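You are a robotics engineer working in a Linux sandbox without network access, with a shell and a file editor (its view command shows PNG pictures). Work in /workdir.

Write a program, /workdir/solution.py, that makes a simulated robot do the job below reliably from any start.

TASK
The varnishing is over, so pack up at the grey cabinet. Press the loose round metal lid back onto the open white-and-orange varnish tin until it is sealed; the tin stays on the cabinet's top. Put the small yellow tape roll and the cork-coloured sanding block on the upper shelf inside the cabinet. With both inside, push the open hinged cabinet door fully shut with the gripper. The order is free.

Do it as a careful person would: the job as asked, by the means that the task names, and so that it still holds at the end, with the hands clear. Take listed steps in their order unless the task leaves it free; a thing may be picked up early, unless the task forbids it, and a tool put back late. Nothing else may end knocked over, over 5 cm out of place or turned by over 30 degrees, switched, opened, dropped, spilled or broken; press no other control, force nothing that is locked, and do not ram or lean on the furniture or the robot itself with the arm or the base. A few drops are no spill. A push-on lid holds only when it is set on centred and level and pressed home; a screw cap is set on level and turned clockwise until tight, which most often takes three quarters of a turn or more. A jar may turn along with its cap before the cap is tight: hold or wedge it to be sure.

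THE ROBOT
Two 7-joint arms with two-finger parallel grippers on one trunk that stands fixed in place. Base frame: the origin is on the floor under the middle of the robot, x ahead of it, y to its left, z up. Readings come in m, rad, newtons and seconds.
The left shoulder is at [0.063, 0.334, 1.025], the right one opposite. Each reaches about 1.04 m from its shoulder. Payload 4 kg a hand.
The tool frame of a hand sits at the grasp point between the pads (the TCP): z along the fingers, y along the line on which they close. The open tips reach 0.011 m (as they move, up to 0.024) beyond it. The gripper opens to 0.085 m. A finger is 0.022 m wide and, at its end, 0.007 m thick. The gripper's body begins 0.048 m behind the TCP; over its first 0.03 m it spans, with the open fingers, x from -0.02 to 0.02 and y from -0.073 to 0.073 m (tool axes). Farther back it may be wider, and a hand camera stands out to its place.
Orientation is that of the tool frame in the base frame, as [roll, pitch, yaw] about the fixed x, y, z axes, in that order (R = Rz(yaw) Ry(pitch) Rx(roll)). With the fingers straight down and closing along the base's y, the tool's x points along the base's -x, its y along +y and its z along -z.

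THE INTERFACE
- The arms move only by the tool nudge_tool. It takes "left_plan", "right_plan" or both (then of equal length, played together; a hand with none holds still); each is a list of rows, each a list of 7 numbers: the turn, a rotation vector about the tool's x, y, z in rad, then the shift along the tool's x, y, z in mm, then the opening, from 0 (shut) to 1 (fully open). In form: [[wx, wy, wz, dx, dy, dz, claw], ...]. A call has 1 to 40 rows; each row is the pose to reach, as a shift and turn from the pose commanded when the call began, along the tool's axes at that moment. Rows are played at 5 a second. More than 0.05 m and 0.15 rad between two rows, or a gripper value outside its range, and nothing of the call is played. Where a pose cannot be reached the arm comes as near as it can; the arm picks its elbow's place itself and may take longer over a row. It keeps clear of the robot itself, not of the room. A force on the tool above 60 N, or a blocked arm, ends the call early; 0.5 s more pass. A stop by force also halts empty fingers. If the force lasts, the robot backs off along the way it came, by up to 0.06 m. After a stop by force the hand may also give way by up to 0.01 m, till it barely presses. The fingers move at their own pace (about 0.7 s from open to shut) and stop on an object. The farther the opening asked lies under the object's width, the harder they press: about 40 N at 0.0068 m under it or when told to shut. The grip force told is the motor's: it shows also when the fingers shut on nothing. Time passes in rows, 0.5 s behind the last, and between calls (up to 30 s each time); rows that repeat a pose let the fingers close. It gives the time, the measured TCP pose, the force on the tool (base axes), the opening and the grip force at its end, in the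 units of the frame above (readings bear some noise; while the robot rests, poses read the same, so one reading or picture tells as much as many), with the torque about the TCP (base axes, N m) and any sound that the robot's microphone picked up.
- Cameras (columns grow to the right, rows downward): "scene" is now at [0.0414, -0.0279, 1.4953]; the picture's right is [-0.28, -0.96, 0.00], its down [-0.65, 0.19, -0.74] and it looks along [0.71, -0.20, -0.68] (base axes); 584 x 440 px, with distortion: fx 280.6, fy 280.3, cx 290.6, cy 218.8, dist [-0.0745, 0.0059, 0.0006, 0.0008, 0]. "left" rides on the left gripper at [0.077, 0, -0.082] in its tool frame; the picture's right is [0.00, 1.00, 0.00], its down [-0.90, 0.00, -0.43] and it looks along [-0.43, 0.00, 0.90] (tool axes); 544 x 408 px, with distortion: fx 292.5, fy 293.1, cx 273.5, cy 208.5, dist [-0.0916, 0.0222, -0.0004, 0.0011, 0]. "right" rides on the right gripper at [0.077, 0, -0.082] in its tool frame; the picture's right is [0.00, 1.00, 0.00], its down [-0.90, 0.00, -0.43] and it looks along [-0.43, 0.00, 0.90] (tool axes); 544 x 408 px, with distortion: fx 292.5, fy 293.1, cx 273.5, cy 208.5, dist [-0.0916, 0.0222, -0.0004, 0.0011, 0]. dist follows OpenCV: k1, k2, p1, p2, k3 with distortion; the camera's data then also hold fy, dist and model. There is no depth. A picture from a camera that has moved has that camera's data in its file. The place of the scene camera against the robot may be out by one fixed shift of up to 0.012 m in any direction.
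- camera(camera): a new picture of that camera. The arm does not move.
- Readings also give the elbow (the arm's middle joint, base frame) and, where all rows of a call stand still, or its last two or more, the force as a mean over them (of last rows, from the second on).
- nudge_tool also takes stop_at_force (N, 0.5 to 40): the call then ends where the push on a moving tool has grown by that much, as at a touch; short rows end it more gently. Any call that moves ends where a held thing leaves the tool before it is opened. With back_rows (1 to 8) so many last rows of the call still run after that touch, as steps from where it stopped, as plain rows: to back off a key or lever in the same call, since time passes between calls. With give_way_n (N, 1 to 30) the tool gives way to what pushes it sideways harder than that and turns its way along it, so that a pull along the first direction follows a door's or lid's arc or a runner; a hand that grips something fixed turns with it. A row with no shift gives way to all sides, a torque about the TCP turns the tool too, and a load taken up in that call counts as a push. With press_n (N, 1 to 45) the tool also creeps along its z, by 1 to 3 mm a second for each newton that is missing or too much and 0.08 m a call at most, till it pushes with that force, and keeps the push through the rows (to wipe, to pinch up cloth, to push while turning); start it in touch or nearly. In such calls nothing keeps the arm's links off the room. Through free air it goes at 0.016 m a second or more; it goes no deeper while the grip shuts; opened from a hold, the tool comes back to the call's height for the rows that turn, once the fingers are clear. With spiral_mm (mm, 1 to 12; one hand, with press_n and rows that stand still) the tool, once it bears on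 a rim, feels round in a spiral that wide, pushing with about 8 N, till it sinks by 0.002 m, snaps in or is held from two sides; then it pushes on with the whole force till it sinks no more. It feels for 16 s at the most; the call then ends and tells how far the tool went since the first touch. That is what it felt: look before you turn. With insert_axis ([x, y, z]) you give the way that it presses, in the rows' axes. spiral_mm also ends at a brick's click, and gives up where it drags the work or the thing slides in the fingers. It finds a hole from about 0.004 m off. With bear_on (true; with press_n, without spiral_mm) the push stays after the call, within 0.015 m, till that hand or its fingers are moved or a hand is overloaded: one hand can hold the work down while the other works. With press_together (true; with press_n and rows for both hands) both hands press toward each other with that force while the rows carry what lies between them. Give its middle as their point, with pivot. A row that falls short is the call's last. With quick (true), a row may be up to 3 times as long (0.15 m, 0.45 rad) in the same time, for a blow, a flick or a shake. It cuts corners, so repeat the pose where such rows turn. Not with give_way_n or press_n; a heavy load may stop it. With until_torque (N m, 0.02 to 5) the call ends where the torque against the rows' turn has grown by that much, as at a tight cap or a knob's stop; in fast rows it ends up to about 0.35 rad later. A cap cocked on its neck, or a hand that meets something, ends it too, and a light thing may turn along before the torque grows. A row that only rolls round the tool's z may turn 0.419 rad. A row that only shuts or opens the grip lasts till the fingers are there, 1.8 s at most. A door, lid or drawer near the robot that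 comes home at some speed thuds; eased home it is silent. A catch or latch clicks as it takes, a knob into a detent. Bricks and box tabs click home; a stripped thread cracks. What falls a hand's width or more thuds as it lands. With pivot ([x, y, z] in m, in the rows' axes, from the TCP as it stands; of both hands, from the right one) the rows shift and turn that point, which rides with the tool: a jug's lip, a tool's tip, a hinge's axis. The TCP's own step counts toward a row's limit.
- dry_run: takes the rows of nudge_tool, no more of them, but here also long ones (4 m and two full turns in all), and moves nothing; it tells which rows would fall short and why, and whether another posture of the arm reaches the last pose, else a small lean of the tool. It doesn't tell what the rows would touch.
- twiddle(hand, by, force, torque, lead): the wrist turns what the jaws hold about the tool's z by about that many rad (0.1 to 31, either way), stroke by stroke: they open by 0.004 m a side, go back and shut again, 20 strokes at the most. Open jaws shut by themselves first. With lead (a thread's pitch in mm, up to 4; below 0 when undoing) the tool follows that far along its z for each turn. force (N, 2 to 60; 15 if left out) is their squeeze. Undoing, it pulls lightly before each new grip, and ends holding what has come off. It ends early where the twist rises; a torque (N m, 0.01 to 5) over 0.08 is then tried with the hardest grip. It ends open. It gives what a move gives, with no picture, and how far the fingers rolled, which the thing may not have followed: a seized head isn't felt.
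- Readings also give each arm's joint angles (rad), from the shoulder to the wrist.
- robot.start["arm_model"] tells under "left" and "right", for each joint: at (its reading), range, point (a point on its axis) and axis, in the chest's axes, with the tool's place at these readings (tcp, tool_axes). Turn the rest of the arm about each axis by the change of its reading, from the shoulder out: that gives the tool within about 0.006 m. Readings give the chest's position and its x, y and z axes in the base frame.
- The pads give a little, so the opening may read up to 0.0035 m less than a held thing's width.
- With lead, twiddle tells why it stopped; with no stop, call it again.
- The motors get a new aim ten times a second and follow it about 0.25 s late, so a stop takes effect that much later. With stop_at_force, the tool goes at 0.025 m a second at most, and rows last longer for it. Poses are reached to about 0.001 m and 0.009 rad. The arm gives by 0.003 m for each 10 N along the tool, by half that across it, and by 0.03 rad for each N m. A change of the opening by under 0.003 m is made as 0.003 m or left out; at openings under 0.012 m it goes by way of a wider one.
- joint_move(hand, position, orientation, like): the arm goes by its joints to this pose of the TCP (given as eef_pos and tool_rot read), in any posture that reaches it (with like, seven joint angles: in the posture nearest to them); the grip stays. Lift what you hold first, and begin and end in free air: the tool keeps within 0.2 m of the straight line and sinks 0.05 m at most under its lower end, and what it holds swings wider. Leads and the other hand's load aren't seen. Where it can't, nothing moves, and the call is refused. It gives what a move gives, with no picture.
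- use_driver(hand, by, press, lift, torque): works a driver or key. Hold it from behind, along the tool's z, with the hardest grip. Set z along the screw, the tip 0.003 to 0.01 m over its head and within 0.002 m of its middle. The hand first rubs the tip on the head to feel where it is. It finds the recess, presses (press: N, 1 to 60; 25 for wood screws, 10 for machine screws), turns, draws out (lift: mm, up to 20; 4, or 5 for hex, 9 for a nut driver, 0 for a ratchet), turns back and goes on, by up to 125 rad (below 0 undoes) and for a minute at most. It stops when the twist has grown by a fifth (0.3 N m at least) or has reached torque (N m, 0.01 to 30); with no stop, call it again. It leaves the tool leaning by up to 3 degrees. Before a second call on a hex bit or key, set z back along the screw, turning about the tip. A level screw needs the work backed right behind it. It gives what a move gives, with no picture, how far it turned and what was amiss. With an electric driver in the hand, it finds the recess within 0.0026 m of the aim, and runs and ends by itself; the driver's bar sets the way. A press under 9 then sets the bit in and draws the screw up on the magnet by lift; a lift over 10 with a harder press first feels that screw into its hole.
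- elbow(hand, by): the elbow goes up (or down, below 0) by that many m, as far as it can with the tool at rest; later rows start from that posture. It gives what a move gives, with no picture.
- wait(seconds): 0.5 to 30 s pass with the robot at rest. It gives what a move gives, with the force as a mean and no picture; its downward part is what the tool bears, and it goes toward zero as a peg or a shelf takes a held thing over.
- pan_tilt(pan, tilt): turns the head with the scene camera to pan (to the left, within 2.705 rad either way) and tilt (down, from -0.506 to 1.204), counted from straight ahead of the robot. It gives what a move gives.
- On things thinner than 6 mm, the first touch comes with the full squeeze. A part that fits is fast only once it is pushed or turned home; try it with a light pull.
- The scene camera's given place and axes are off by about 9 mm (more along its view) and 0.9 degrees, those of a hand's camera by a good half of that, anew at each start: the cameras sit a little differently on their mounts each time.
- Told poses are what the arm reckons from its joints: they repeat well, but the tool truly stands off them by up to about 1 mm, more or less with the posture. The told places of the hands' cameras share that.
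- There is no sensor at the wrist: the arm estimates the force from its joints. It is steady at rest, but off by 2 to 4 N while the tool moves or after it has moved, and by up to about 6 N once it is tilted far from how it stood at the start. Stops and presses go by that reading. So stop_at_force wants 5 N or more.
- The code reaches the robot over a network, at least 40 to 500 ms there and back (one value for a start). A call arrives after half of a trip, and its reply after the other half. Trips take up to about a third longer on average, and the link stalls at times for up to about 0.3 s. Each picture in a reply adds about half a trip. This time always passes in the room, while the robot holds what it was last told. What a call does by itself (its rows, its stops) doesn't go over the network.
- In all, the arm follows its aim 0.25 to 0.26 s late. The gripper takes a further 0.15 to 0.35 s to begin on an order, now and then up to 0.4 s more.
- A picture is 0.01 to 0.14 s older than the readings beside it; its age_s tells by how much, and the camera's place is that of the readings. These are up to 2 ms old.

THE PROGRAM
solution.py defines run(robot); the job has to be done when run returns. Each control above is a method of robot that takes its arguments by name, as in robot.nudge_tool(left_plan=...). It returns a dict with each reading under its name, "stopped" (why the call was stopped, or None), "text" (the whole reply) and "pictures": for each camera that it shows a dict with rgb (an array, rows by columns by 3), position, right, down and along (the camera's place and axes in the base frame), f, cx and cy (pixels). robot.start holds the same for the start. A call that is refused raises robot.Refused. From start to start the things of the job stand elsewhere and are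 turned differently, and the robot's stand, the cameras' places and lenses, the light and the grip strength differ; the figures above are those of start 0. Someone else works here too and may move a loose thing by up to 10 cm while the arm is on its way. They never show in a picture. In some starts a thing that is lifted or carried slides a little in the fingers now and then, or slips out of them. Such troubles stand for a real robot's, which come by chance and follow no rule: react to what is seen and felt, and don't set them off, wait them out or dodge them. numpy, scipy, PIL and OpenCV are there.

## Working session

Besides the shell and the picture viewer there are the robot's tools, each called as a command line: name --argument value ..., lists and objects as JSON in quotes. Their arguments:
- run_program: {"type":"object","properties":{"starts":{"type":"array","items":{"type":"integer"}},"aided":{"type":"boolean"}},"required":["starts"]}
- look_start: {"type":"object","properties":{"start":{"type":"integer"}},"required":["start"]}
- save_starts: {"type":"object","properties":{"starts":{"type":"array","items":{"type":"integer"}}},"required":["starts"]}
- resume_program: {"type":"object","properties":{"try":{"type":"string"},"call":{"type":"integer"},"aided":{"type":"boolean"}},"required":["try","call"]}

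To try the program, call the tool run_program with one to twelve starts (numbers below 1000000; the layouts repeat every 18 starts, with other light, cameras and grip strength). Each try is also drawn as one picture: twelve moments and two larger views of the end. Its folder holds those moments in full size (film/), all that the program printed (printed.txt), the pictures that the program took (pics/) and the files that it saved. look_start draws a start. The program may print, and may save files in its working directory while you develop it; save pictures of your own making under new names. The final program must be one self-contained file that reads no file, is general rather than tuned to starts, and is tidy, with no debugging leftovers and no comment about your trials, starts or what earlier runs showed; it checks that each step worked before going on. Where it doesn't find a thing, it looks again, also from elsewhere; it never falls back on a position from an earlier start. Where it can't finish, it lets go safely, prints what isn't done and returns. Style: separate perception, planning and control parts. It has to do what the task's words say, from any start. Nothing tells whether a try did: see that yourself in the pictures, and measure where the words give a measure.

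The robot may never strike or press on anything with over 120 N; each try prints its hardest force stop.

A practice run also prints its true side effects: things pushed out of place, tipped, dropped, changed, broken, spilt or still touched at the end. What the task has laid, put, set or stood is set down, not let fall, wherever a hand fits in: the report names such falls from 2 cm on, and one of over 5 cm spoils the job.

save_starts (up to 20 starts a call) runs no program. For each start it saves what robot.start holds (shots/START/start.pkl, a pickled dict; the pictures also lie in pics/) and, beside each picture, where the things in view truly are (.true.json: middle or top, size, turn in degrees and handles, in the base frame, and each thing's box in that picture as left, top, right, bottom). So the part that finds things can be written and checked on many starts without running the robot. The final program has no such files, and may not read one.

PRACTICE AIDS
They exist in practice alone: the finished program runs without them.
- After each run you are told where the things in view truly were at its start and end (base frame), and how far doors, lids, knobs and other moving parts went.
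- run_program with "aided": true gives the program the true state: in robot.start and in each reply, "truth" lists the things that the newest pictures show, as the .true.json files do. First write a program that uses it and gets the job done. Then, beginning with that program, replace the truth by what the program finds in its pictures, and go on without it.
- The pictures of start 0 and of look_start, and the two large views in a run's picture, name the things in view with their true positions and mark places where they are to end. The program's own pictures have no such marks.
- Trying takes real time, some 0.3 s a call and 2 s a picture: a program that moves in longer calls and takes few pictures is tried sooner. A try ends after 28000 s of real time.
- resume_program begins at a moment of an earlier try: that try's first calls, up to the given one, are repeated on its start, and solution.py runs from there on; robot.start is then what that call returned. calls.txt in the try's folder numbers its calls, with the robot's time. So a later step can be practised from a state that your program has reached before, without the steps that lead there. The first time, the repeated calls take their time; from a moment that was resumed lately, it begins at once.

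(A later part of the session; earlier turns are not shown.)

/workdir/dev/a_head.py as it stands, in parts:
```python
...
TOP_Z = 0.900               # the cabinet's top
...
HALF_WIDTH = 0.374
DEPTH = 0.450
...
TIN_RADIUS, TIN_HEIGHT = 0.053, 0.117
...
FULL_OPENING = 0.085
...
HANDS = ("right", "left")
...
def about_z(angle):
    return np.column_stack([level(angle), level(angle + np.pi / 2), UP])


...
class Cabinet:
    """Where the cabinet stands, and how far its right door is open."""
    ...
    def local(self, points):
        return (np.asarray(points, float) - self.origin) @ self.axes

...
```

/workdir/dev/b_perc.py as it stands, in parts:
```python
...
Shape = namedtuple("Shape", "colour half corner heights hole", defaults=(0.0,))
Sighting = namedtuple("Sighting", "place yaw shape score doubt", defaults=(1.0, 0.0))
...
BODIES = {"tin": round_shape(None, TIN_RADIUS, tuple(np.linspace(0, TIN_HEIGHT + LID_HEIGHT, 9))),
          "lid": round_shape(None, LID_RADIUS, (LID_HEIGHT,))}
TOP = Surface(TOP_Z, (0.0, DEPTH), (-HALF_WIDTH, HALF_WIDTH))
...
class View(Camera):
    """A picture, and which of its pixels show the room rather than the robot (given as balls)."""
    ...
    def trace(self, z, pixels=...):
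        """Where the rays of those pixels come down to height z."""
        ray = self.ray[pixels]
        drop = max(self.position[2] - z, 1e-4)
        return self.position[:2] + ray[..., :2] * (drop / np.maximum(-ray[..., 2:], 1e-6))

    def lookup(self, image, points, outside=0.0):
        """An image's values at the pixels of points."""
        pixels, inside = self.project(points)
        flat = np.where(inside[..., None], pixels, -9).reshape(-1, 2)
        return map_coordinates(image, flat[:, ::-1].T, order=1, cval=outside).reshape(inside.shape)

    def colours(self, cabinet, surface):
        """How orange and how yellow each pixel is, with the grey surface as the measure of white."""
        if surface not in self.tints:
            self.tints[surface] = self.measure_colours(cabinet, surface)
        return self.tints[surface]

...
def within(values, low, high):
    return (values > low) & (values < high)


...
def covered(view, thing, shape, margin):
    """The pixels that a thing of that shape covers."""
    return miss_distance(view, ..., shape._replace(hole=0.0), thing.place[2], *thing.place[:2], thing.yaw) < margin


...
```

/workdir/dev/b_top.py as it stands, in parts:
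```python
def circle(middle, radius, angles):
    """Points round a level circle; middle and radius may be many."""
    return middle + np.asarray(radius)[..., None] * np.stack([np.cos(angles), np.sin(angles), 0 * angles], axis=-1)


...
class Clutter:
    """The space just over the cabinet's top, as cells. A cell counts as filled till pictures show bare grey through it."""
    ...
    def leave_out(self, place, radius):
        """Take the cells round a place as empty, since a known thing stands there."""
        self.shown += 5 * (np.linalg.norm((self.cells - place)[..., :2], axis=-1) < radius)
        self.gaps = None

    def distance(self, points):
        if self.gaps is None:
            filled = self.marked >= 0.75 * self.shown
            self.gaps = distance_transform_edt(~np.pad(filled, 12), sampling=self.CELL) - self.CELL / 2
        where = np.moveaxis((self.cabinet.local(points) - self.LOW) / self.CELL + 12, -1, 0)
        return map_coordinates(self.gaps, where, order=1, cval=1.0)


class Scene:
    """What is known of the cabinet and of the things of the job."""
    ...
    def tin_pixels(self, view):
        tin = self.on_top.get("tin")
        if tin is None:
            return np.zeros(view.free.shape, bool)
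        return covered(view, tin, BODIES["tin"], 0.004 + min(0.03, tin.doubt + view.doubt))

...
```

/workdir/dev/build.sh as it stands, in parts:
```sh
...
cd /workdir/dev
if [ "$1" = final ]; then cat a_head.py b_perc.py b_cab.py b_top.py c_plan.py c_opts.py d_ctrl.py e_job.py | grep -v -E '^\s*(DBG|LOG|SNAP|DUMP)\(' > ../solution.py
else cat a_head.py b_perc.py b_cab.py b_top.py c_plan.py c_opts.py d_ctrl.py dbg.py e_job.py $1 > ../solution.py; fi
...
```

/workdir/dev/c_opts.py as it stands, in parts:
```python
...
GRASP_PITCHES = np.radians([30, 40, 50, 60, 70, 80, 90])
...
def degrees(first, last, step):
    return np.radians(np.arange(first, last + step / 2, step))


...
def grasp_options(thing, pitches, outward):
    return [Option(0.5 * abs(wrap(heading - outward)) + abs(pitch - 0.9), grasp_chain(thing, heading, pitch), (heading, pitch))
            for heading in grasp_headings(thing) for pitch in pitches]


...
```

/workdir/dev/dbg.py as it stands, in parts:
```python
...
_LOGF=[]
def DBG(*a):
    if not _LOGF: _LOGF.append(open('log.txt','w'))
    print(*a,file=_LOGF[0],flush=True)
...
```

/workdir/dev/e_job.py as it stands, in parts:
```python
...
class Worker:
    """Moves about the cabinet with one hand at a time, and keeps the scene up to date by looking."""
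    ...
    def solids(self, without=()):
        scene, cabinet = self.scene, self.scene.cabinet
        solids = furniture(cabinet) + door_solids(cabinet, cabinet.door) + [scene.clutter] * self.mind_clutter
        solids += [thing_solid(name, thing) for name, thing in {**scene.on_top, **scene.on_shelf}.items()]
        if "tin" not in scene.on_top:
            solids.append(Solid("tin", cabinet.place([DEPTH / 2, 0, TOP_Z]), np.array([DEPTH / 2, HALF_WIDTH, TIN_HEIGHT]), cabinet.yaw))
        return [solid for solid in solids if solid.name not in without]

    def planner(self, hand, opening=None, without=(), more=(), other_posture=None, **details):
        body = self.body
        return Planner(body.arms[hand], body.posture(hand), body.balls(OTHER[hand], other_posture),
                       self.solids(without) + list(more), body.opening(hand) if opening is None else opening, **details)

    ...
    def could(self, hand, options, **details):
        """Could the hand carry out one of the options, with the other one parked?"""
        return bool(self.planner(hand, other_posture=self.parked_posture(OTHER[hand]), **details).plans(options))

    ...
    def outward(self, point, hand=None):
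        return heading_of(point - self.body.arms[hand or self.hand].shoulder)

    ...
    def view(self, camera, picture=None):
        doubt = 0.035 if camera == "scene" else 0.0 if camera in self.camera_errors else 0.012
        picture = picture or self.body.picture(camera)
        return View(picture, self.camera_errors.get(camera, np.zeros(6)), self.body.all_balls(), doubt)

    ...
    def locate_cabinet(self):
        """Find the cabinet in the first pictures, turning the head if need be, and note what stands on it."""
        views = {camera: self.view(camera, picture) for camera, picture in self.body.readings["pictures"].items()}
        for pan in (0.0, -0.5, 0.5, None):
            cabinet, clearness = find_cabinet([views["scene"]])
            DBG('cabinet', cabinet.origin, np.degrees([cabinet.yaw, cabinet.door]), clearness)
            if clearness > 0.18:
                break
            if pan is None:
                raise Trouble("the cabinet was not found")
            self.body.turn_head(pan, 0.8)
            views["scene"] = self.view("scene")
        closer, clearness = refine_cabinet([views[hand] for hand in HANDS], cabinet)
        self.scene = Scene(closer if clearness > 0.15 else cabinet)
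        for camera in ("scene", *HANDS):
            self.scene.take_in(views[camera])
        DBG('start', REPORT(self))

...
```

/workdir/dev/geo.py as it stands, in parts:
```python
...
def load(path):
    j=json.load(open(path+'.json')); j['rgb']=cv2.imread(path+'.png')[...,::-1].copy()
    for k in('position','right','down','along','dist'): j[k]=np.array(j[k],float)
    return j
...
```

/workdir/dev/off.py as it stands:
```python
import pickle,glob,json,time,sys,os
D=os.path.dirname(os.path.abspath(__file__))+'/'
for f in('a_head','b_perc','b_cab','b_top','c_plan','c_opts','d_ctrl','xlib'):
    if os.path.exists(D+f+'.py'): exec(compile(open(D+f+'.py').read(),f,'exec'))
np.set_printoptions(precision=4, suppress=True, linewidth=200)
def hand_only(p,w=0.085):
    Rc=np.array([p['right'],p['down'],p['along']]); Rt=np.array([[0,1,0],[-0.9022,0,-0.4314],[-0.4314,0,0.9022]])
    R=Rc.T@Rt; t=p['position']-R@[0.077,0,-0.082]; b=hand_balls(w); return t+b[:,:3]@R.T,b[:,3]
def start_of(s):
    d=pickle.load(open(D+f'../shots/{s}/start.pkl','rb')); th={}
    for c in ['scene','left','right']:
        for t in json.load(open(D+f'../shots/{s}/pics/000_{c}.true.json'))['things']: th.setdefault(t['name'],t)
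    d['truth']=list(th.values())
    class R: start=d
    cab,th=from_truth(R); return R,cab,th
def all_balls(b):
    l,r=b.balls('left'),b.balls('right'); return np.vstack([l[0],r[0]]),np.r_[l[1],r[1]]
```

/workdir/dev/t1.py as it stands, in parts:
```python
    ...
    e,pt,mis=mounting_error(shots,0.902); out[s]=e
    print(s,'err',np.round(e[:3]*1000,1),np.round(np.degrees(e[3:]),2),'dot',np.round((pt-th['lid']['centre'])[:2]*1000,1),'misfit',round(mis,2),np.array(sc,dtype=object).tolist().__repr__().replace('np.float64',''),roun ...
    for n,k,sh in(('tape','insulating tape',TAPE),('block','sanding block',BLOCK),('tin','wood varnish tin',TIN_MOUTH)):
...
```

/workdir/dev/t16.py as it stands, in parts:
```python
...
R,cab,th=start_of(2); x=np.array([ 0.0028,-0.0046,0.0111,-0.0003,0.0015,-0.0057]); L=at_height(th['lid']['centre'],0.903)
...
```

```bash
cd /workdir/runs; grep -n 'press' 012_start2/log.txt | grep '^[0-9]*:   \.' | cut -c1-260; echo; grep -n 'press\|centre' 012_start3/log.txt | grep '^[0-9]*:   \.' | grep -v 'swing<\|look_at' | cut -c1-260 | head -40
```

```text
157:   . r 304.8 grip<centre<centre_and_press [0.5376 0.1083 1.064 ] err [0.3 0.2 0.1] 0.003 F [-0.2, 1.9, 3.0] w 0.0605 0.1 
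158:   . r 306.0 go<centre<centre_and_press [0.5379 0.1077 1.0241] err [ 0.6 -0.4  0.2] 0.003 F [0.2, 2.2, 1.3] w 0.0605 0.0 
159:   . r 309.7 feel<centre<centre_and_press [0.5952 0.092  1.024 ] err [0.1 0.1 0.1] 0.003 F [-2.9, 2.4, 1.6] w 0.0605 0.3 
160:   . r 311.5 centre<centre_and_press<run [0.5379 0.108  1.0246] err [ 0.6 -0.1  0.7] 0.005 F [-0.6, 1.8, 1.8] w 0.0605 0.0 
161:   . r 313.2 grip<centre<centre_and_press [0.5381 0.108  1.0244] err [ 0.8 -0.1  0.5] 0.003 F [-0.4, 2.0, 2.1] w 0.0851 0.1 
168:   . r 326.7 grip<press<centre_and_press< [0.6332 0.0617 1.112 ] err [ 0.1 -0.2  0.2] 0.002 F [-0.1, 0.3, 1.9] w 0.0 23.8 
169:   . r 328.1 go<press<centre_and_press [0.6493 0.0739 1.0591] err [-0.2  0.5  0.3] 0.002 F [-0.9, 1.9, 0.9] w 0.0 24.9 
170:   . r 330.6 feel<press<centre_and_press [0.6502 0.0731 1.0469] err [ 0.7 -0.3  8.1] 0.002 F [-0.3, 0.6, 2.1] w 0.0 21.2 stopped in row 9 (right hand): force; 
171:   . r 333.7 press<press<centre_and_press [0.6491 0.0744 1.047 ] err [-1.1  1.3  0.1] 0.02 F [-2.0, -0.1, 20.2] w 0.0 21.4 heard: snap
172:   . r 334.8 press<centre_and_press<run [0.6493 0.0745 1.0474] err [ -0.2   1.1 -11.4] 0.009 F [1.0, 2.1, 6.3] w 0.0 21.3 
173:   . r 336.3 press<centre_and_press<run [0.6337 0.0611 1.1062] err [ 0.6 -0.8 -5.6] 0.01 F [-1.3, 0.0, 0.3] w 0.0 23.1 
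174:   . r 338.7 grip<press<centre_and_press< [0.6335 0.0611 1.1067] err [-0.2  0.   0.5] 0.002 F [-1.3, -0.1, 0.4] w 0.0848 0.1 

124:   . l 214.6 grip<centre<centre_and_press [ 0.6328 -0.3629  1.0644] err [ 0.1 -0.2  0.5] 0.002 F [1.6, -0.7, -3.5] w 0.0603 0.2 
125:   . l 215.8 go<centre<centre_and_press [ 0.6331 -0.3625  1.0244] err [0.4 0.2 0.5] 0.003 F [0.1, -1.3, -3.1] w 0.0603 0.0 
126:   . l 220.0 feel<centre<centre_and_press [ 0.6816 -0.3974  1.0238] err [-0.2 -0.2 -0.1] 0.002 F [1.8, 1.3, -2.8] w 0.0603 1.8 
127:   . l 222.2 centre<centre_and_press<run [ 0.6326 -0.3623  1.0243] err [-0.1  0.4  0.4] 0.002 F [2.2, -1.2, -5.2] w 0.0603 0.0 
128:   . l 224.1 grip<centre<centre_and_press [ 0.6326 -0.3626  1.0244] err [-0.1  0.1  0.5] 0.002 F [2.2, -1.2, -5.1] w 0.0853 0.1 
140:   . r 247.2 grip<press<centre_and_press< [ 0.7136 -0.413   1.1119] err [ 0.1 -0.2  0.1] 0.003 F [-1.5, 0.5, -0.3] w 0.0 30.6 
141:   . r 248.7 go<press<centre_and_press [ 0.7269 -0.4287  1.0588] err [ 0.3 -0.8 -0. ] 0.003 F [-0.2, 1.6, 0.8] w 0.0 30.2 
142:   . r 251.4 feel<press<centre_and_press [ 0.7267 -0.4269  1.0472] err [0.1 1.  8.4] 0.003 F [-0.9, 1.0, 1.9] w 0.0 30.0 heard: snap | stopped in row 9 (right hand): force; 
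143:   . r 254.6 press<press<centre_and_press [ 0.7261 -0.4269  1.0467] err [-0.6  0.  -0.5] 0.015 F [-4.3, 3.7, 19.6] w 0.0 29.9 
144:   . r 257.9 press<press<centre_and_press [ 0.726  -0.4269  1.0466] err [-0.7  0.  -0.6] 0.023 F [-5.9, 4.4, 28.2] w 0.0 29.6 
145:   . r 261.2 press<press<centre_and_press [ 0.7258 -0.4268  1.0465] err [-0.9  0.1 -0.7] 0.029 F [-7.0, 5.3, 35.8] w 0.0 29.8 
146:   . r 264.5 press<press<centre_and_press [ 0.7257 -0.4268  1.0464] err [-0.1  0.  -0.1] 0.007 F [-7.6, 6.0, 43.6] w 0.0 29.8 
147:   . r 265.8 press<centre_and_press<run [ 0.727  -0.4272  1.0466] err [  0.4   0.7 -12.2] 0.008 F [-3.3, 5.1, 28.5] w 0.0 29.8 
148:   . r 267.3 press<centre_and_press<run [ 0.715  -0.4148  1.0913] err [  1.5  -2.  -20.5] 0.024 F [1.3, -0.8, -0.9] w 0.0 30.4 
149:   . r 269.7 grip<press<centre_and_press< [ 0.7154 -0.4149  1.0911] err [ 0.4 -0.1 -0.2] 0.003 F [-0.6, 0.8, -1.2] w 0.0853 0.0 
153:   . r 280.8 grip<centre<centre_and_press [ 0.6116 -0.4274  1.0641] err [ 0.2 -0.2  0.2] 0.003 F [-1.4, -0.2, -1.2] w 0.0603 0.2 
154:   . r 282.1 go<centre<centre_and_press [ 0.6111 -0.4275  1.0237] err [-0.3 -0.3 -0.2] 0.004 F [-2.9, 1.3, -1.5] w 0.0603 0.1 
155:   . r 286.2 feel<centre<centre_and_press [ 0.6706 -0.4294  1.0237] err [-0.8 -0.9 -0.2] 0.006 F [-5.1, 0.2, 0.3] w 0.0603 1.5 
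156:   . r 288.3 centre<centre_and_press<run [ 0.6117 -0.4278  1.0239] err [ 0.3 -0.6  0. ] 0.003 F [-1.1, 1.7, -0.8] w 0.0603 0.1 
157:   . r 290.6 grip<centre<centre_and_press [ 0.6112 -0.427   1.0236] err [-0.2  0.2 -0.3] 0.004 F [-0.1, 0.9, -0.3] w 0.0853 0.1 
164:   . r 303.5 grip<press<centre_and_press< [ 0.707  -0.4282  1.1119] err [-0.6 -0.   0.1] 0.005 F [-0.7, 0.0, -1.2] w 0.0 31.9 
165:   . r 305.0 go<press<centre_and_press [ 0.7272 -0.4313  1.0592] err [-0.2 -0.3  0.4] 0.005 F [-0.8, -0.4, 0.9] w 0.0 32.2 
166:   . r 307.6 feel<press<centre_and_press [ 0.7272 -0.4313  1.0474] err [-0.2 -0.3  8.6] 0.005 F [1.7, 0.8, 1.7] w 0.0 29.9 stopped in row 9 (right hand): force; 
167:   . r 310.9 press<press<centre_and_press [ 0.7267 -0.4314  1.0465] err [-0.5 -0.1 -0.9] 0.017 F [-4.7, -0.1, 19.7] w 0.0 30.2 
168:   . r 314.2 press<press<centre_and_press [ 0.7265 -0.4313  1.0464] err [-0.7  0.  -1. ] 0.026 F [-7.1, -0.1, 27.7] w 0.0 30.0 
169:   . r 317.5 press<press<centre_and_press [ 0.7263 -0.4313  1.0463] err [-0.2  0.  -0.1] 0.008 F [-9.9, 0.0, 36.0] w 0.0 29.5 
170:   . r 321.3 press<press<centre_and_press [ 0.7263 -0.4313  1.047 ] err [-0.2  0.   0.6] 0.017 F [-0.3, 0.3, 3.6] w 0.0 30.1 stopped in row 12 (right hand): the arm was blocked; the commanded pose is now the measured one
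171:   . r 322.7 press<centre_and_press<run [ 0.7286 -0.431   1.0567] err [ 1.2 -0.  -2.1] 0.004 F [-2.2, 0.1, -0.7] w 0.0 31.5 
172:   . r 324.3 press<centre_and_press<run [ 0.7088 -0.4281  1.1098] err [ 1.2  0.1 -2. ] 0.004 F [1.2, -1.1, -0.4] w 0.0 32.1 
173:   . r 326.9 grip<press<centre_and_press< [ 0.7091 -0.4282  1.1099] err [ 1.5 -0.  -1.9] 0.003 F [1.3, -1.1, 0.1] w 0.0847 0.0 
178:   . r 337.6 grip<centre<centre_and_press [ 0.6697 -0.3334  1.0636] err [-0.2 -0.1 -0.3] 0.003 F [-3.7, 1.1, -1.4] w 0.06 0.0 
179:   . r 338.9 go<centre<centre_and_press [ 0.67   -0.3333  1.0242] err [0.1 0.  0.3] 0.006 F [-2.3, 1.6, 0.0] w 0.06 0.0 
180:   . r 342.9 feel<centre<centre_and_press [ 0.7007 -0.3839  1.0239] err [-0.5  0.6  0. ] 0.005 F [-3.8, 3.0, -1.2] w 0.0603 1.1 
181:   . r 344.8 centre<centre_and_press<run [ 0.6694 -0.333   1.0245] err [-0.5  0.3  0.6] 0.005 F [-2.9, 0.3, -2.2] w 0.06 0.1 
182:   . r 346.9 grip<centre<centre_and_press [ 0.6697 -0.3332  1.0243] err [-0.2  0.1  0.4] 0.005 F [-2.9, 0.6, -2.1] w 0.0847 0.1 
190:   . r 361.6 grip<press<centre_and_press< [ 0.7095 -0.4312  1.1117] err [ 0.1  0.2 -0.1] 0.004 F [-0.6, -1.2, -0.3] w 0.0 31.6 
191:   . r 363.1 go<press<centre_and_press [ 0.7295 -0.4342  1.0581] err [ 0.3  0.1 -0.7] 0.004 F [-0.3, -0.3, 1.9] w 0.0 31.8 
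192:   . r 365.7 feel<press<centre_and_press [ 0.7292 -0.4342  1.0472] err [-0.   0.1  8.4] 0.004 F [-0.4, 0.4, 2.7] w 0.0 30.2 stopped in row 9 (right hand): force; 
193:   . r 369.0 press<press<centre_and_press [ 0.7287 -0.4343  1.0465] err [-0.5 -0.1 -0.7] 0.015 F [-5.4, 2.2, 20.1] w 0.0 30.0 
194:   . r 372.3 press<press<centre_and_press [ 0.7285 -0.4342  1.0464] err [-0.7  0.  -0.8] 0.023 F [-7.6, 2.7, 27.8] w 0.0 29.7 
```

View /workdir/runs/012_start3/film.png

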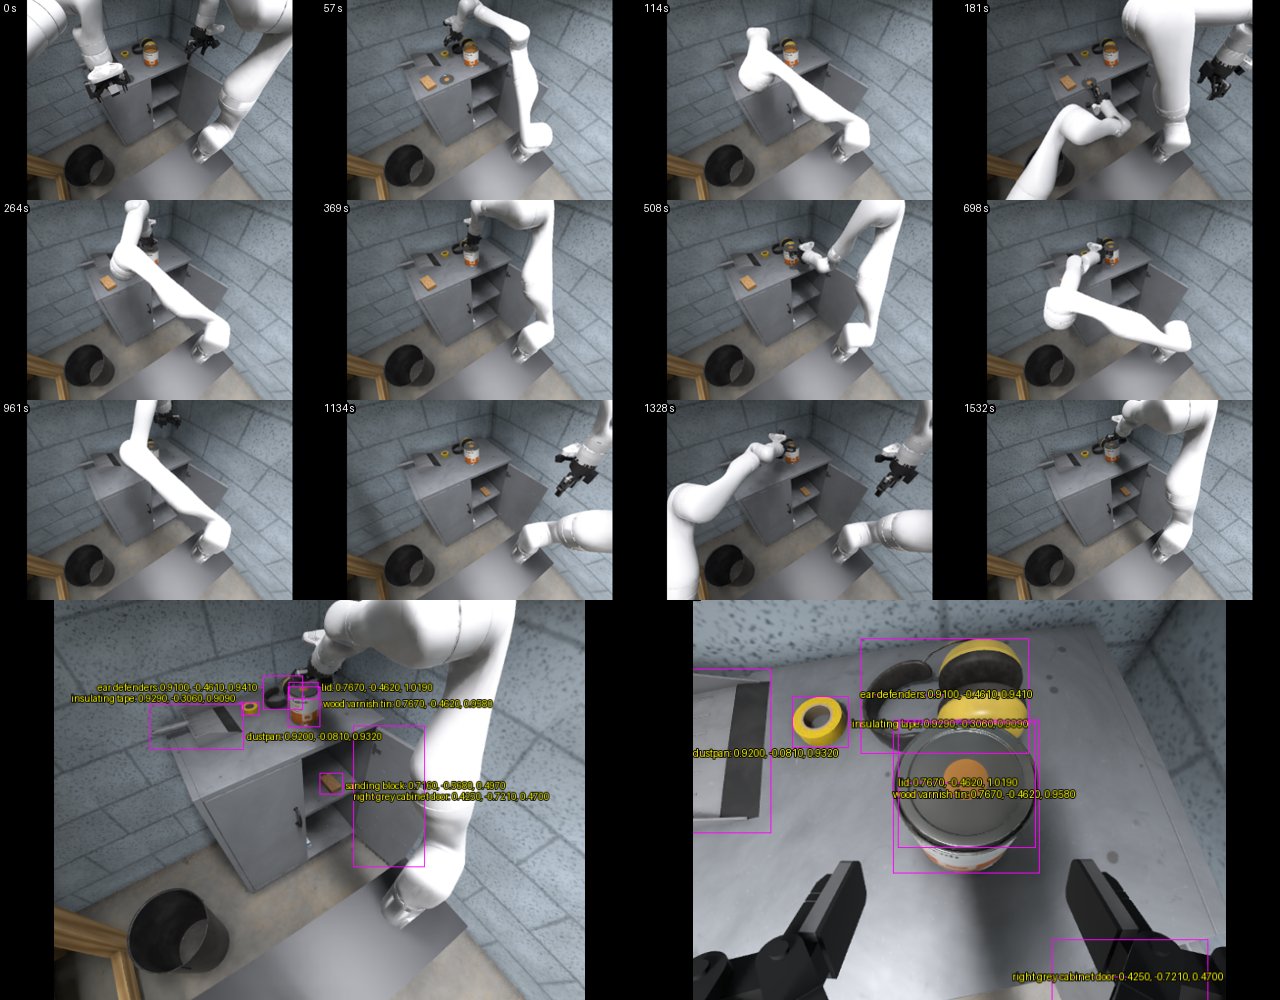

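```bash
cd /workdir/dev; cat > rep.py <<'E'
from off import *
exec(compile(open(D+'dbg.py').read().replace("if not _LOGF: _LOGF.append(open('log.txt','w'))","if not _LOGF: _LOGF.append(sys.stdout)"),'dbg','exec'))
exec(compile(open(D+'e_job.py').read(),'e_job','exec'))
def revive(path):
    d=pickle.load(open(path,'rb'))
    class R: start=dict(d['readings'],arm_model=d['model'])
    w=Worker(R); s=w.scene=Scene(Cabinet(*d['cab']))
    T=lambda x:{n:Sighting(t[0],t[1],Shape(*t[2]),t[3],t[4]) for n,t in x.items()}
    s.on_top,s.on_shelf,s.wanted=T(d['on_top']),T(d['on_shelf']),d['wanted']; s.clutter.shown,s.clutter.marked=d['shown'].astype(float),d['marked'].astype(float)
    w.hand,w.camera_errors=d['hand'],d['errors']; return w
def clutter_image(w):
    cl=w.scene.clutter; F=cl.marked>=0.75*cl.shown; H=(F*(np.arange(F.shape[2])+1)).max(2)
    im=cv2.applyColorMap((H*23).astype('u1')[::-1,::-1],cv2.COLORMAP_JET); im[(cl.shown.max(2)<2)[::-1,::-1]]//=2; im=cv2.resize(im,None,fx=6,fy=6,interpolation=0)
    px=lambda p:(int(im.shape[1]-((w.scene.cabinet.local(p)[1]+HALF_WIDTH)/0.008+.5)*6),int(im.shape[0]-(w.scene.cabinet.local(p)[0]/0.008+.5)*6))
    for n,t in w.scene.on_top.items():
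        sh=BODIES.get(n,t.shape)
        pts=circle(t.place,sh.half[0],np.linspace(0,6.3,30)) if n!='block' else t.place+(np.array([[1,1,0],[1,-1,0],[-1,-1,0],[-1,1,0]])*np.r_[sh.half,0])@about_z(t.yaw).T
        cv2.polylines(im,[np.array([px(p) for p in pts])],True,(255,255,255))
    return im
E
cat > t18.py <<'E'
from rep import *
ims=[]
for f,name in(('012_start2/dump1','block'),('012_start3/dump1','tape'),('012_start3/dump2','block')):
    w=revive(f'../runs/{f}.pkl'); ims.append(clutter_image(w)); t=w.scene.on_top[name]
    for mind in(True,False):
        w.mind_clutter=mind
        for h in HANDS:
            print(f,name,mind,h,[int(w.could(h,grasp_options(t,[p],w.outward(t.place,h)),opening=FULL_OPENING,without=(name,),touch=('top',))) for p in GRASP_PITCHES])
    w.mind_clutter=True
    pl=w.planner('right',FULL_OPENING,(name,),touch=('top',))
    for o in grasp_options(t,GRASP_PITCHES[[0,2,4,6]],0)[:8] if name=='block' else []:
        po=o.poses[1]; m=po.p+pl.in_hand[:,:3]@po.R.T
        print('   ',np.round(np.degrees(o.note)),[(s.name,round(1000*(s.distance(m)-pl.in_hand[:,3])[8 if s.name=='top' else 0:].min())) for s in pl.solids if (s.distance(m)-pl.in_hand[:,3])[8 if s.name=='top' else 0:].min()<0.01])
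ims.append(clutter_image(revive('../runs/012_start3/dump9.pkl')))
cv2.imwrite('/tmp/a.png',np.vstack([np.hstack(ims[:2]),np.hstack(ims[2:])]))
E
python t18.py
```

```text
012_start2/dump1 block True right [0, 0, 0, 0, 0, 0, 0]
012_start2/dump1 block True left [0, 0, 0, 0, 0, 0, 0]
012_start2/dump1 block False right [0, 0, 0, 0, 0, 0, 0]
012_start2/dump1 block False left [0, 1, 1, 1, 1, 1, 1]
    [137.  30.] [('clutter', 6)]
    [137.  50.] [('clutter', 7)]
    [137.  70.] [('clutter', -3)]
    [137.  90.] [('clutter', -5)]
    [317.  30.] [('clutter', -50)]
    [317.  50.] [('clutter', -4)]
    [317.  70.] [('clutter', -1)]
    [317.  90.] [('clutter', -5)]
012_start3/dump1 tape True right [0, 0, 0, 0, 0, 0, 0]
012_start3/dump1 tape True left [0, 0, 0, 0, 0, 0, 0]
012_start3/dump1 tape False right [1, 1, 1, 0, 0, 0, 0]
012_start3/dump1 tape False left [0, 0, 0, 0, 0, 0, 0]
012_start3/dump2 block True right [0, 0, 0, 0, 0, 0, 0]
012_start3/dump2 block True left [0, 0, 0, 0, 0, 0, 0]
012_start3/dump2 block False right [1, 1, 1, 1, 1, 1, 1]
012_start3/dump2 block False left [1, 1, 1, 1, 1, 0, 0]
    [-172.   30.] [('clutter', -39)]
    [-172.   50.] [('clutter', -24)]
    [-172.   70.] [('clutter', -18)]
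    [-172.   90.] [('clutter', -8)]
    [ 8. 30.] [('clutter', -12)]
    [ 8. 50.] [('clutter', -14)]
    [ 8. 70.] [('clutter', -13)]
    [ 8. 90.] [('clutter', -8)]
```

View /tmp/a.png

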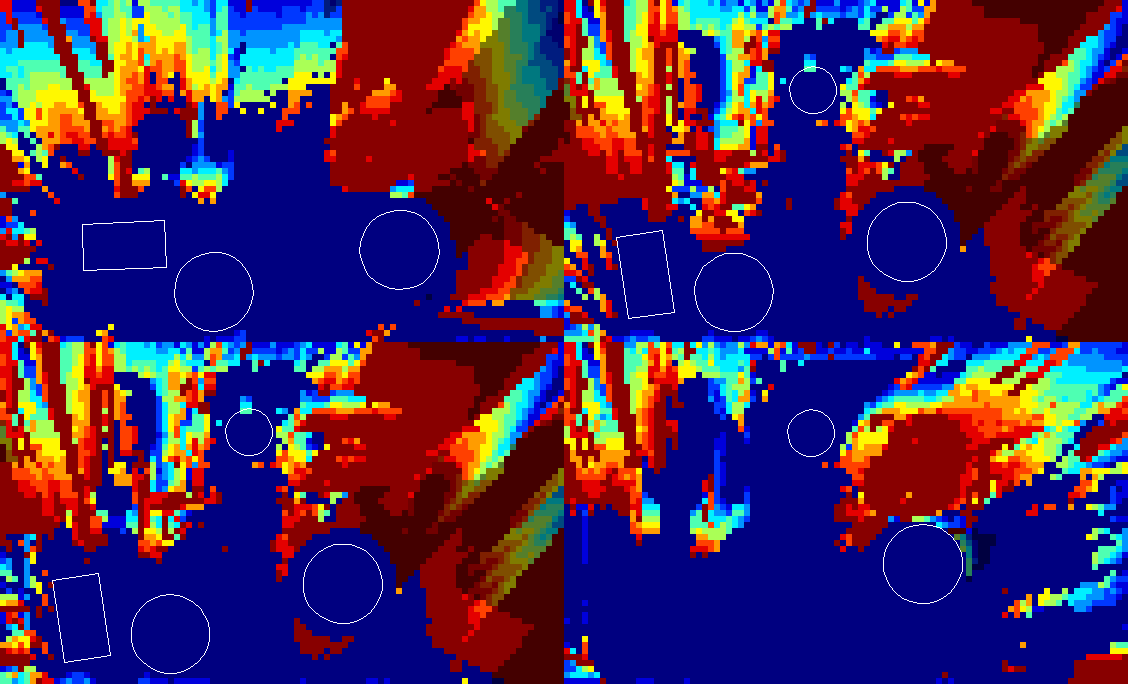

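```bash
cd /workdir/dev; cat > t19.py <<'E'
from rep import *
from geo import load
def build(run,dump,upto,rule):
    w=revive(f'../runs/{run}/{dump}.pkl'); s=w.scene; cl=s.clutter=Clutter(s.cabinet); cab=s.cabinet
    fs=[f for f in sorted(glob.glob(f'../runs/{run}/pics/*_*t.json'))[2:] if int(f.split('/')[-1][:3]) in upto]
    for f in fs:
        hand=f.split('_')[-1][:-5]; p=load(f[:-5]); view=View(p,w.camera_errors[hand],hand_only(p))
        ours=np.zeros(view.free.shape,bool)
        for name,thing in s.on_top.items():
            if name!='tin': ours|=covered(view,thing,BODIES.get(name,thing.shape),0.008)
        hidden=s.tin_pixels(view)
        smooth = cv2.GaussianBlur(view.rgb, (0, 0), 1.0)
        shade = np.log(smooth + 10) - np.log(cv2.medianBlur(smooth.astype(np.uint8), 61) + 10.0)
        warm = sum(view.colours(cab, TOP).values()) > 0.3
        marks = ((np.abs(shade.mean(axis=2)) > 0.13) | warm) & ~ours
        marks = cv2.dilate(marks.astype(np.float32), np.ones((7, 7)))
        spot=cab.local(np.dstack([view.trace(TOP_Z),np.zeros(view.free.shape)])); on=within(spot[...,0],0.012,DEPTH-0.012)&within(spot[...,1],-HALF_WIDTH+0.012,HALF_WIDTH-0.012)
        shown = view.lookup((view.free & ~hidden).astype(np.float32), cl.cells) > 0.9
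        wt=(0.2/np.linalg.norm(cl.cells-view.position,axis=-1))**(2 if rule else 0)
        cl.shown+=shown*wt; cl.marked+=wt*(shown&(view.lookup(marks,cl.cells)>0.5))
    cl.leave_out(s.on_top['tin'].place,TIN_RADIUS+0.02)
    F=cl.marked>=(0.75 if rule<2 else 0.85)*cl.shown
    if rule>=2:
        F[:,:,2]&=True
        for k in range(1,F.shape[2]): F[:,:,k]&=cv2.dilate(F[:,:,k-1].astype('u1'),cv2.getStructuringElement(cv2.MORPH_CROSS,(3,3)))>0 if k>2 else True
    cl.marked=F*1.0*(cl.shown+1e-3); cl.shown+=1e-3
    return w
print(open('../runs/012_start3/calls.txt').read()[:1500])
ims=[]
for run,dump,upto in(('012_start2','dump1',range(0,30)),('012_start3','dump2',range(0,40))):
    ims.append(np.vstack([clutter_image(build(run,dump,upto,r)) for r in(0,1,2)]))
cv2.imwrite('/tmp/a.png',np.hstack(ims))
E
python t19.py; ls ../runs/012_start3/pics | head -40 | grep png | tr '\n' ' '
```

```text
1 11.0 s joint_move
2 13.1 s joint_move
3 19.8 s joint_move
4 20.2 s camera
5 23.2 s nudge_tool
6 23.6 s camera
7 27.0 s nudge_tool
8 27.4 s camera
9 31.6 s nudge_tool
10 32.0 s camera
11 34.5 s nudge_tool
12 34.9 s camera
13 40.8 s joint_move
14 41.2 s camera
15 57.3 s joint_move
16 57.7 s camera
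17 62.3 s joint_move
18 65.5 s joint_move
19 68.3 s joint_move
20 68.7 s camera
21 79.0 s joint_move
22 79.4 s camera
23 84.4 s joint_move
24 86.6 s joint_move
25 87.0 s camera
26 96.2 s joint_move
27 96.6 s camera
28 100.8 s joint_move
29 101.2 s camera
30 106.1 s joint_move
31 106.5 s camera
32 109.1 s nudge_tool
33 110.4 s nudge_tool
34 114.5 s nudge_tool
35 117.5 s nudge_tool
36 118.5 s nudge_tool
37 120.0 s nudge_tool
38 122.1 s nudge_tool
39 125.1 s joint_move
40 125.6 s camera
41 132.3 s joint_move
42 133.6 s joint_move
43 139.6 s joint_move
44 142.3 s joint_move
45 142.7 s camera
46 145.4 s nudge_tool
47 145.8 s camera
48 148.7 s nudge_tool
49 149.1 s camera
50 153.2 s nudge_tool
51 153.7 s camera
52 156.1 s nudge_tool
53 156.4 s camera
54 170.0 s joint_move
55 172.7 s joint_move
56 173.2 s camera
57 175.7 s nudge_tool
58 177.6 s nudge_tool
59 180.5 s nudge_tool
60 182.6 s nudge_tool
61 184.3 s nudge_tool
62 186.1 s nudge_tool
63 189.3 s joint_move
64 189.7 s camera
65 192.3 s nudge_tool
66 195.5 s nudge_tool
67 197.6 s nudge_tool
68 199.6 s nudge_tool
69 201.7 s nudge_tool
70 207.6 s joint_move
71 207.9 s camera
72 211.4 s joint_move
73 212.7 s joint_move
74 214.6 s nudge_t
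000_left.png 000_right.png 000_scene.png 006_right.png 008_right.png 011_right.png 013_right.png 016_right.png 019_right.png 022_right.png 027_right.png 030_right.png 034_right.png 037_right.png 039_right.png 042_right.png 053_right.png 060_left.png 062_left.png 065_left.png 
```

View /tmp/a.png

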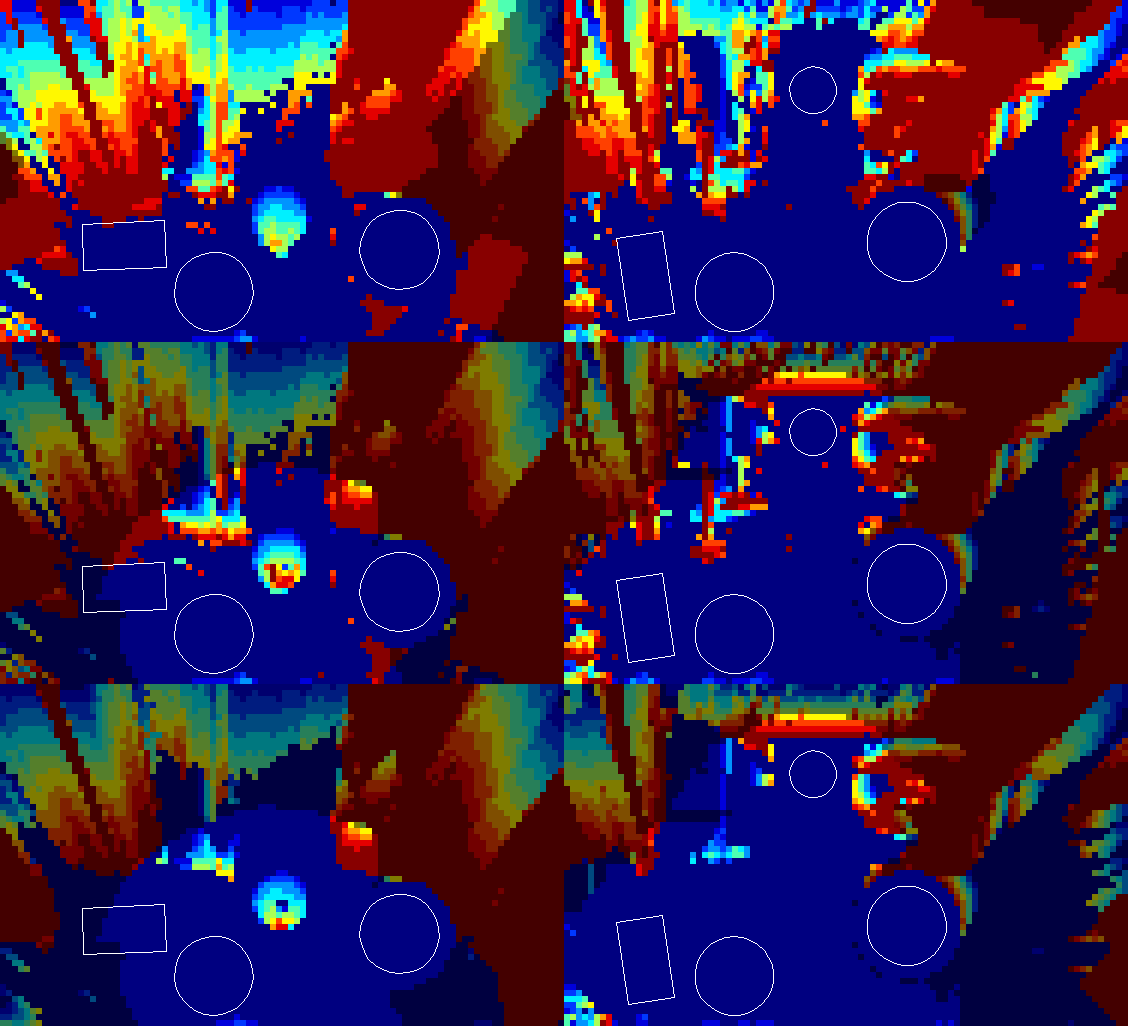

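```bash
cd /workdir/runs; n=$(grep -n 'Slipped: it slipped' 012_start3/log.txt | head -1 | cut -d: -f1); sed -n "$((n-52)),$((n+22))p" 012_start3/log.txt | sed 's/np.float64//g' | grep -v '^  File\|^    [a-z~^]' | cut -c1-250
```

```text
                            ~~~~~~~~~~~~~~~~~^^
<run_path>.NoWay: neither hand can take it

DUMP 6 
===== Shelving block
plan 264 336 0.73 None [ 0.8778  0.5345  0.1732  1.3259  0.3172  0.7835 -0.7283] route 2
   . l 768.0 swing<reach<face<find [ 0.6869 -0.1716  1.1699] err [ 0.4 -0.   0.2] 0.004 F [1.9, 0.5, -2.7] w 0.0853 0.1 
   . l 770.7 swing<reach<face<find [ 0.6019 -0.0664  1.0455] err [-0.  -0.2  0.8] 0.003 F [3.2, 0.0, -1.8] w 0.0853 0.1 
study block (array([ 0.6795, -0.0815,  0.9   ]), (0.97), (0.0019)) tin(0.740 -0.441 64 s0.96 d2) tape(0.928 -0.304 143 s0.92 d3) block(0.680 -0.081 -172 s0.97 d2)
plan 264 382 0.66 None [ 0.0862  0.597  -0.5326  1.3039 -0.0098  0.766   0.539 ] route 2
   . l 775.4 swing<reach<face<find [ 0.6386 -0.0023  1.0611] err [-0.1 -0.1 -0. ] 0.002 F [2.2, -1.3, -1.8] w 0.0853 0.0 
   . l 778.0 swing<reach<face<find [ 0.6357 -0.0136  1.0451] err [0.1 0.6 0.4] 0.003 F [2.9, 1.4, -2.1] w 0.0853 0.1 
study block (array([ 0.681 , -0.0812,  0.9   ]), (0.85), (0.0019)) tin(0.740 -0.441 64 s0.96 d2) tape(0.928 -0.304 143 s0.92 d3) block(0.681 -0.081 -172 s0.85 d2)
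grasp block right [30. 40. 50.] True
plan 108 198 0.96 None [-0.6287 -0.3282  0.4048  1.8589  0.1272  1.5859  1.0158] route 2
   . l 786.0 swing<reach<park<work_with [0.4273 0.4597 1.0961] err [-0.7  0.6  0.5] 0.003 F [2.2, -1.9, -0.4] w 0.0853 0.1 
   . l 788.2 swing<reach<park<work_with [0.1194 0.5201 1.12  ] err [-0.6  0.1  0. ] 0.003 F [2.6, -1.6, -1.2] w 0.0853 0.1 
plan 6 10 1.51 ((0.14823780372853035), (0.8726646259971648)) [ 1.2313  0.9404  1.4866  1.6371 -1.3519  0.8697  0.662 ] route 1
   . r 793.5 swing<reach<pick<run [ 0.6717 -0.1176  0.988 ] err [-0.2 -0.3  0.2] 0.003 F [0.0, -0.8, 0.7] w 0.0853 0.0 
   . r 794.9 swing<reach<pick<run [ 0.6769 -0.0814  0.9919] err [-0.   0.4 -0.3] 0.007 F [0.0, 0.9, -1.1] w 0.0853 0.1 
study block (array([ 0.6818, -0.0835,  0.9   ]), (0.96), (0.0014)) tin(0.740 -0.441 64 s0.96 d2) tape(0.928 -0.304 143 s0.92 d3) block(0.682 -0.084 -171 s0.96 d1)
   . r 797.5 go<pick<run [ 0.6782 -0.0843  0.9928] err [ 0.4 -0.2  0.6] 0.009 F [0.0, 1.0, -0.5] w 0.0853 0.0 
   . r 801.3 feel<pick<run [ 0.6775 -0.0851  0.9273] err [-0.3 -1.   0.1] 0.007 F [-0.8, 0.8, -1.6] w 0.0853 0.0 
   . r 803.4 grip<pick<run<run [ 0.6777 -0.0841  0.9267] err [-0.1  0.  -0.5] 0.006 F [0.6, -0.5, 0.6] w 0.0621 39.7 
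   . r 805.1 rise<run<run [ 0.6777 -0.0843  1.0121] err [-0.1 -0.2 -0.1] 0.005 F [-0.6, -1.2, -0.4] w 0.0621 39.0 
plan 126 172 0.48 [ 0.7131 -0.6083  0.482 ] [ 0.1958  1.7554  0.9388  2.114  -2.7738  1.4134  2.0314] route 5
   . r 814.2 swing<reach<put_on_shelf<run [ 0.7351 -0.247   1.1914] err [-0.4  0.6  0.2] 0.002 F [-0.6, 0.0, -1.5] w 0.0621 39.4 
   . r 816.4 swing<reach<put_on_shelf<run [ 0.6446 -0.0809  1.1077] err [ 144.4 -133.1   26.7] 0.525 F [0.2, 2.9, -0.2] w 0.0241 1.8 heard: thud | stopped (right hand): the held thing left the tool; the commanded pose is now the measured one
   . r 819.7 grip<holding<__exit__<run [ 0.6485 -0.0881  1.1091] err [ 3.9 -7.2  1.4] 0.015 F [-0.9, 0.3, -1.0] w 0.0853 0.1 
TROUBLE Traceback (most recent call last):
            ~~~~~~~~~~~~~~~~~^^^^^^^^^^^^^^
       ~~~~~~~~~^^^^^^^^^^^^^^^^^^^
<run_path>.Slipped: it slipped out of the fingers

DUMP 7 
===== Shelving block
plan 108 173 1.08 None [ 0.955   0.3839  2.6755  1.8632 -0.1693  1.6239 -0.3532] route 1
   . r 823.8 swing<reach<park<work_with [ 0.2634 -0.544   1.1224] err [-1.   0.3  0.1] 0.001 F [1.6, 0.7, -0.2] w 0.0853 0.1 
   . r 825.6 swing<reach<park<work_with [ 0.12   -0.5195  1.1199] err [ 0.   0.5 -0.1] 0.004 F [1.8, -0.1, -0.2] w 0.0853 0.0 
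plan 264 285 0.91 None [ 0.9393  0.4664  0.1952  1.4411  0.3386  0.7433 -0.7608] route 2
   . l 830.0 swing<reach<face<find [0.4328 0.4158 1.0489] err [0.6 0.2 0.2] 0.006 F [1.4, -1.8, -0.3] w 0.0853 0.0 
   . l 833.2 swing<reach<face<find [ 0.5656 -0.0637  1.0451] err [-0.6 -0.3  0.4] 0.001 F [1.1, 0.4, -0.3] w 0.0853 0.0 
study block (array([ 0.6943, -0.0753,  0.9   ]), (0.85), (0.0022)) tin(0.740 -0.441 64 s0.96 d2) tape(0.928 -0.304 143 s0.92 d3) block(0.694 -0.075 -150 s0.85 d2)
plan 264 362 0.68 None [ 0.0858  0.6158 -0.5216  1.2682 -0.0049  0.7804  0.5347] route 2
   . l 837.9 swing<reach<face<find [ 0.6362 -0.0026  1.0609] err [ 0.  -0.1  0.6] 0.004 F [2.2, 0.3, -0.9] w 0.0853 0.0 
   . l 840.5 swing<reach<face<find [ 0.6493 -0.0088  1.0455] err [0.1 0.  0.8] 0.002 F [1.9, 0.0, -3.0] w 0.0853 0.1 
study block (array([ 0.6954, -0.0743,  0.9   ]), (0.95), (0.0019)) tin(0.740 -0.441 64 s0.96 d2) tape(0.928 -0.304 143 s0.92 d3) block(0.695 -0.074 -151 s0.95 d2)
grasp block right [30. 40. 50.] True
plan 108 198 0.97 None [-0.6287 -0.3282  0.4048  1.8589  0.1272  1.5859  1.0158] route 2
   . l 849.2 swing<reach<park<work_with [0.4317 0.4629 1.0975] err [ 0.6 -0.2 -0.6] 0.005 F [2.2, -0.7, 0.0] w 0.0853 0.1 
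   . l 852.1 swing<reach<park<work_with [0.1212 0.5201 1.1203] err [1.2 0.1 0.3] 0.002 F [3.6, -1.6, -1.9] w 0.0853 0.0 
plan 6 30 0.83 ((0.5109933723234996), (0.8726646259971648)) [ 1.0624  0.9658  1.4948  1.5991 -1.5993  1.1521  1.1629] route 1
   . r 856.3 swing<reach<pick<run [ 0.6349 -0.273   1.0707] err [-0.   0.4 -0.1] 0.004 F [-1.9, -0.8, -0.8] w 0.0853 0.0 
   . r 858.5 swing<reach<pick<run [ 0.6916 -0.0761  0.9922] err [-0.2  0.2  0. ] 0.003 F [0.2, -2.3, 0.7] w 0.0853 0.1 
study block (array([ 0.697 , -0.0769,  0.9   ]), (0.96), (0.0014)) tin(0.740 -0.441 64 s0.96 d2) tape(0.928 -0.304 143 s0.92 d3) block(0.697 -0.077 -151 s0.96 d1)
```

```bash
cd /workdir/runs; for r in 012_start2 012_start3; do grep  'pinch\|carry' $r/log.txt | grep -v 'swing<\|File\|self' | cut -c1-250 | sed 's/np.float64//g'; done; ls 012_start2/pics | grep png | tr '\n' ' '; ls 012_start3/pics | grep png | head -30 | tr '\n' ' '
```

```text
before pinch (array([-0.003 , -0.0007,  0.    ]), (0.9666048237476809))
   . r 263.8 grip<pinch<carry<run [0.3309 0.1231 1.013 ] err [0.7 0.1 0.5] 0.004 F [-1.4, 1.9, 2.0] w 0.04 0.1 
   . r 265.5 go<pinch<carry [0.3303 0.1223 0.9025] err [ 0.1 -0.7  0. ] 0.006 F [-0.1, 1.8, 1.0] w 0.04 0.1 
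   . r 268.3 feel<pinch<carry [0.3633 0.146  0.9025] err [0.3 0.  0. ] 0.004 F [-2.3, 0.6, 1.3] w 0.04 0.2 
   . r 270.4 grip<pinch<carry<run [0.3637 0.1459 0.9026] err [ 0.7 -0.1  0.1] 0.004 F [-1.8, 0.6, 1.2] w 0.0035 26.2 
   . r 272.0 go<carry<run [0.3634 0.1459 0.933 ] err [ 0.4 -0.1  0.5] 0.004 F [-2.7, 2.0, 0.2] w 0.0035 26.8 
   . r 273.7 go<carry<run [0.3634 0.1458 1.0532] err [ 0.4 -0.2  0.7] 0.004 F [-1.6, 2.8, 0.3] w 0.0035 26.2 
   . r 279.3 go<carry<run [0.5734 0.0968 1.0449] err [ 0.3 -0.3 -0.1] 0.004 F [0.4, 1.9, 3.1] w 0.0035 26.5 
   . r 281.4 feel<carry<run [0.5733 0.0969 1.0196] err [ 0.2 -0.2 -0.4] 0.003 F [-0.2, 0.6, 2.5] w 0.0035 26.4 
   . r 283.2 grip<carry<run<run [0.5733 0.0968 1.0198] err [ 0.2 -0.3 -0.2] 0.004 F [-0.1, 0.5, 2.6] w 0.0301 0.0 
   . r 284.9 carry<run<run [0.5296 0.1092 1.02  ] err [-0.   0.4  0. ] 0.004 F [0.1, 1.4, 2.2] w 0.0301 0.0 
   . r 287.1 grip<carry<run<run [0.5298 0.1092 1.0199] err [ 0.2  0.4 -0.1] 0.004 F [0.1, 1.5, 2.3] w 0.0851 0.1 
before pinch (array([-0.0055,  0.0026,  0.    ]), (0.9864341085271318))
   . l 175.7 grip<pinch<carry<run [ 0.5226 -0.202   1.0124] err [-0.2  0.1 -0.1] 0.003 F [1.0, -1.9, -3.4] w 0.0403 0.0 
   . l 177.6 go<pinch<carry [ 0.5231 -0.2022  0.9022] err [ 0.3 -0.1 -0.3] 0.002 F [1.4, -4.1, -3.2] w 0.0403 0.1 
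   . l 180.5 feel<pinch<carry [ 0.563  -0.2014  0.9022] err [ 0.2  0.6 -0.3] 0.002 F [0.5, -2.9, -3.4] w 0.0403 0.1 
   . l 182.6 grip<pinch<carry<run [ 0.5627 -0.2017  0.9024] err [-0.1  0.3 -0.1] 0.002 F [0.6, -3.1, -3.5] w 0.0035 35.2 
   . l 184.3 go<carry<run [ 0.5628 -0.2017  0.9327] err [-0.   0.3  0.2] 0.002 F [1.0, -0.9, -3.7] w 0.0035 35.7 
   . l 186.1 go<carry<run [ 0.5629 -0.2018  1.0521] err [ 0.1  0.2 -0.4] 0.006 F [0.2, -1.2, -3.0] w 0.0035 34.8 
   . l 192.3 go<carry<run [ 0.6593 -0.3902  1.0438] err [-0.1  0.2 -1.2] 0.002 F [0.5, -1.2, -5.0] w 0.0035 35.0 
   . l 195.5 feel<carry<run [ 0.659  -0.3903  1.0208] err [-0.4  0.1  0.8] 0.002 F [2.1, 0.2, -4.3] w 0.0035 35.3 
   . l 197.6 grip<carry<run<run [ 0.659  -0.3903  1.0206] err [-0.4  0.1  0.6] 0.002 F [1.9, 0.2, -4.0] w 0.0299 0.1 
   . l 199.6 carry<run<run [ 0.6205 -0.3685  1.0206] err [ 0.2 -0.5  0.6] 0.0 F [2.1, -0.8, -3.6] w 0.0299 0.0 
   . l 201.7 grip<carry<run<run [ 0.6204 -0.3681  1.0206] err [ 0.1 -0.1  0.6] 0.002 F [1.6, -0.1, -4.4] w 0.0853 0.1 
000_left.png 000_right.png 000_scene.png 005_right.png 007_right.png 010_right.png 012_right.png 015_right.png 018_right.png 021_right.png 025_right.png 031_left.png 033_left.png 036_left.png 038_left.png 041_left.png 045_left.png 058_left.png 062_left.png 065_left.png 083_left.png 092_right.png 094_right.png 097_right.png 099_right.png 101_right.png 112_right.png 115_right.png 124_right.png 133_right.png 145_right.png 161_left.png 163_left.png 000_left.png 000_right.png 000_scene.png 006_right.png 008_right.png 011_right.png 013_right.png 016_right.png 019_right.png 022_right.png 027_right.png 030_right.png 034_right.png 037_right.png 039_right.png 042_right.png 053_right.png 060_left.png 062_left.png 065_left.png 067_left.png 069_left.png 073_left.png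 082_left.png 091_left.png 102_left.png 132_right.png 158_right.png 182_right.png 197_right.png 
```

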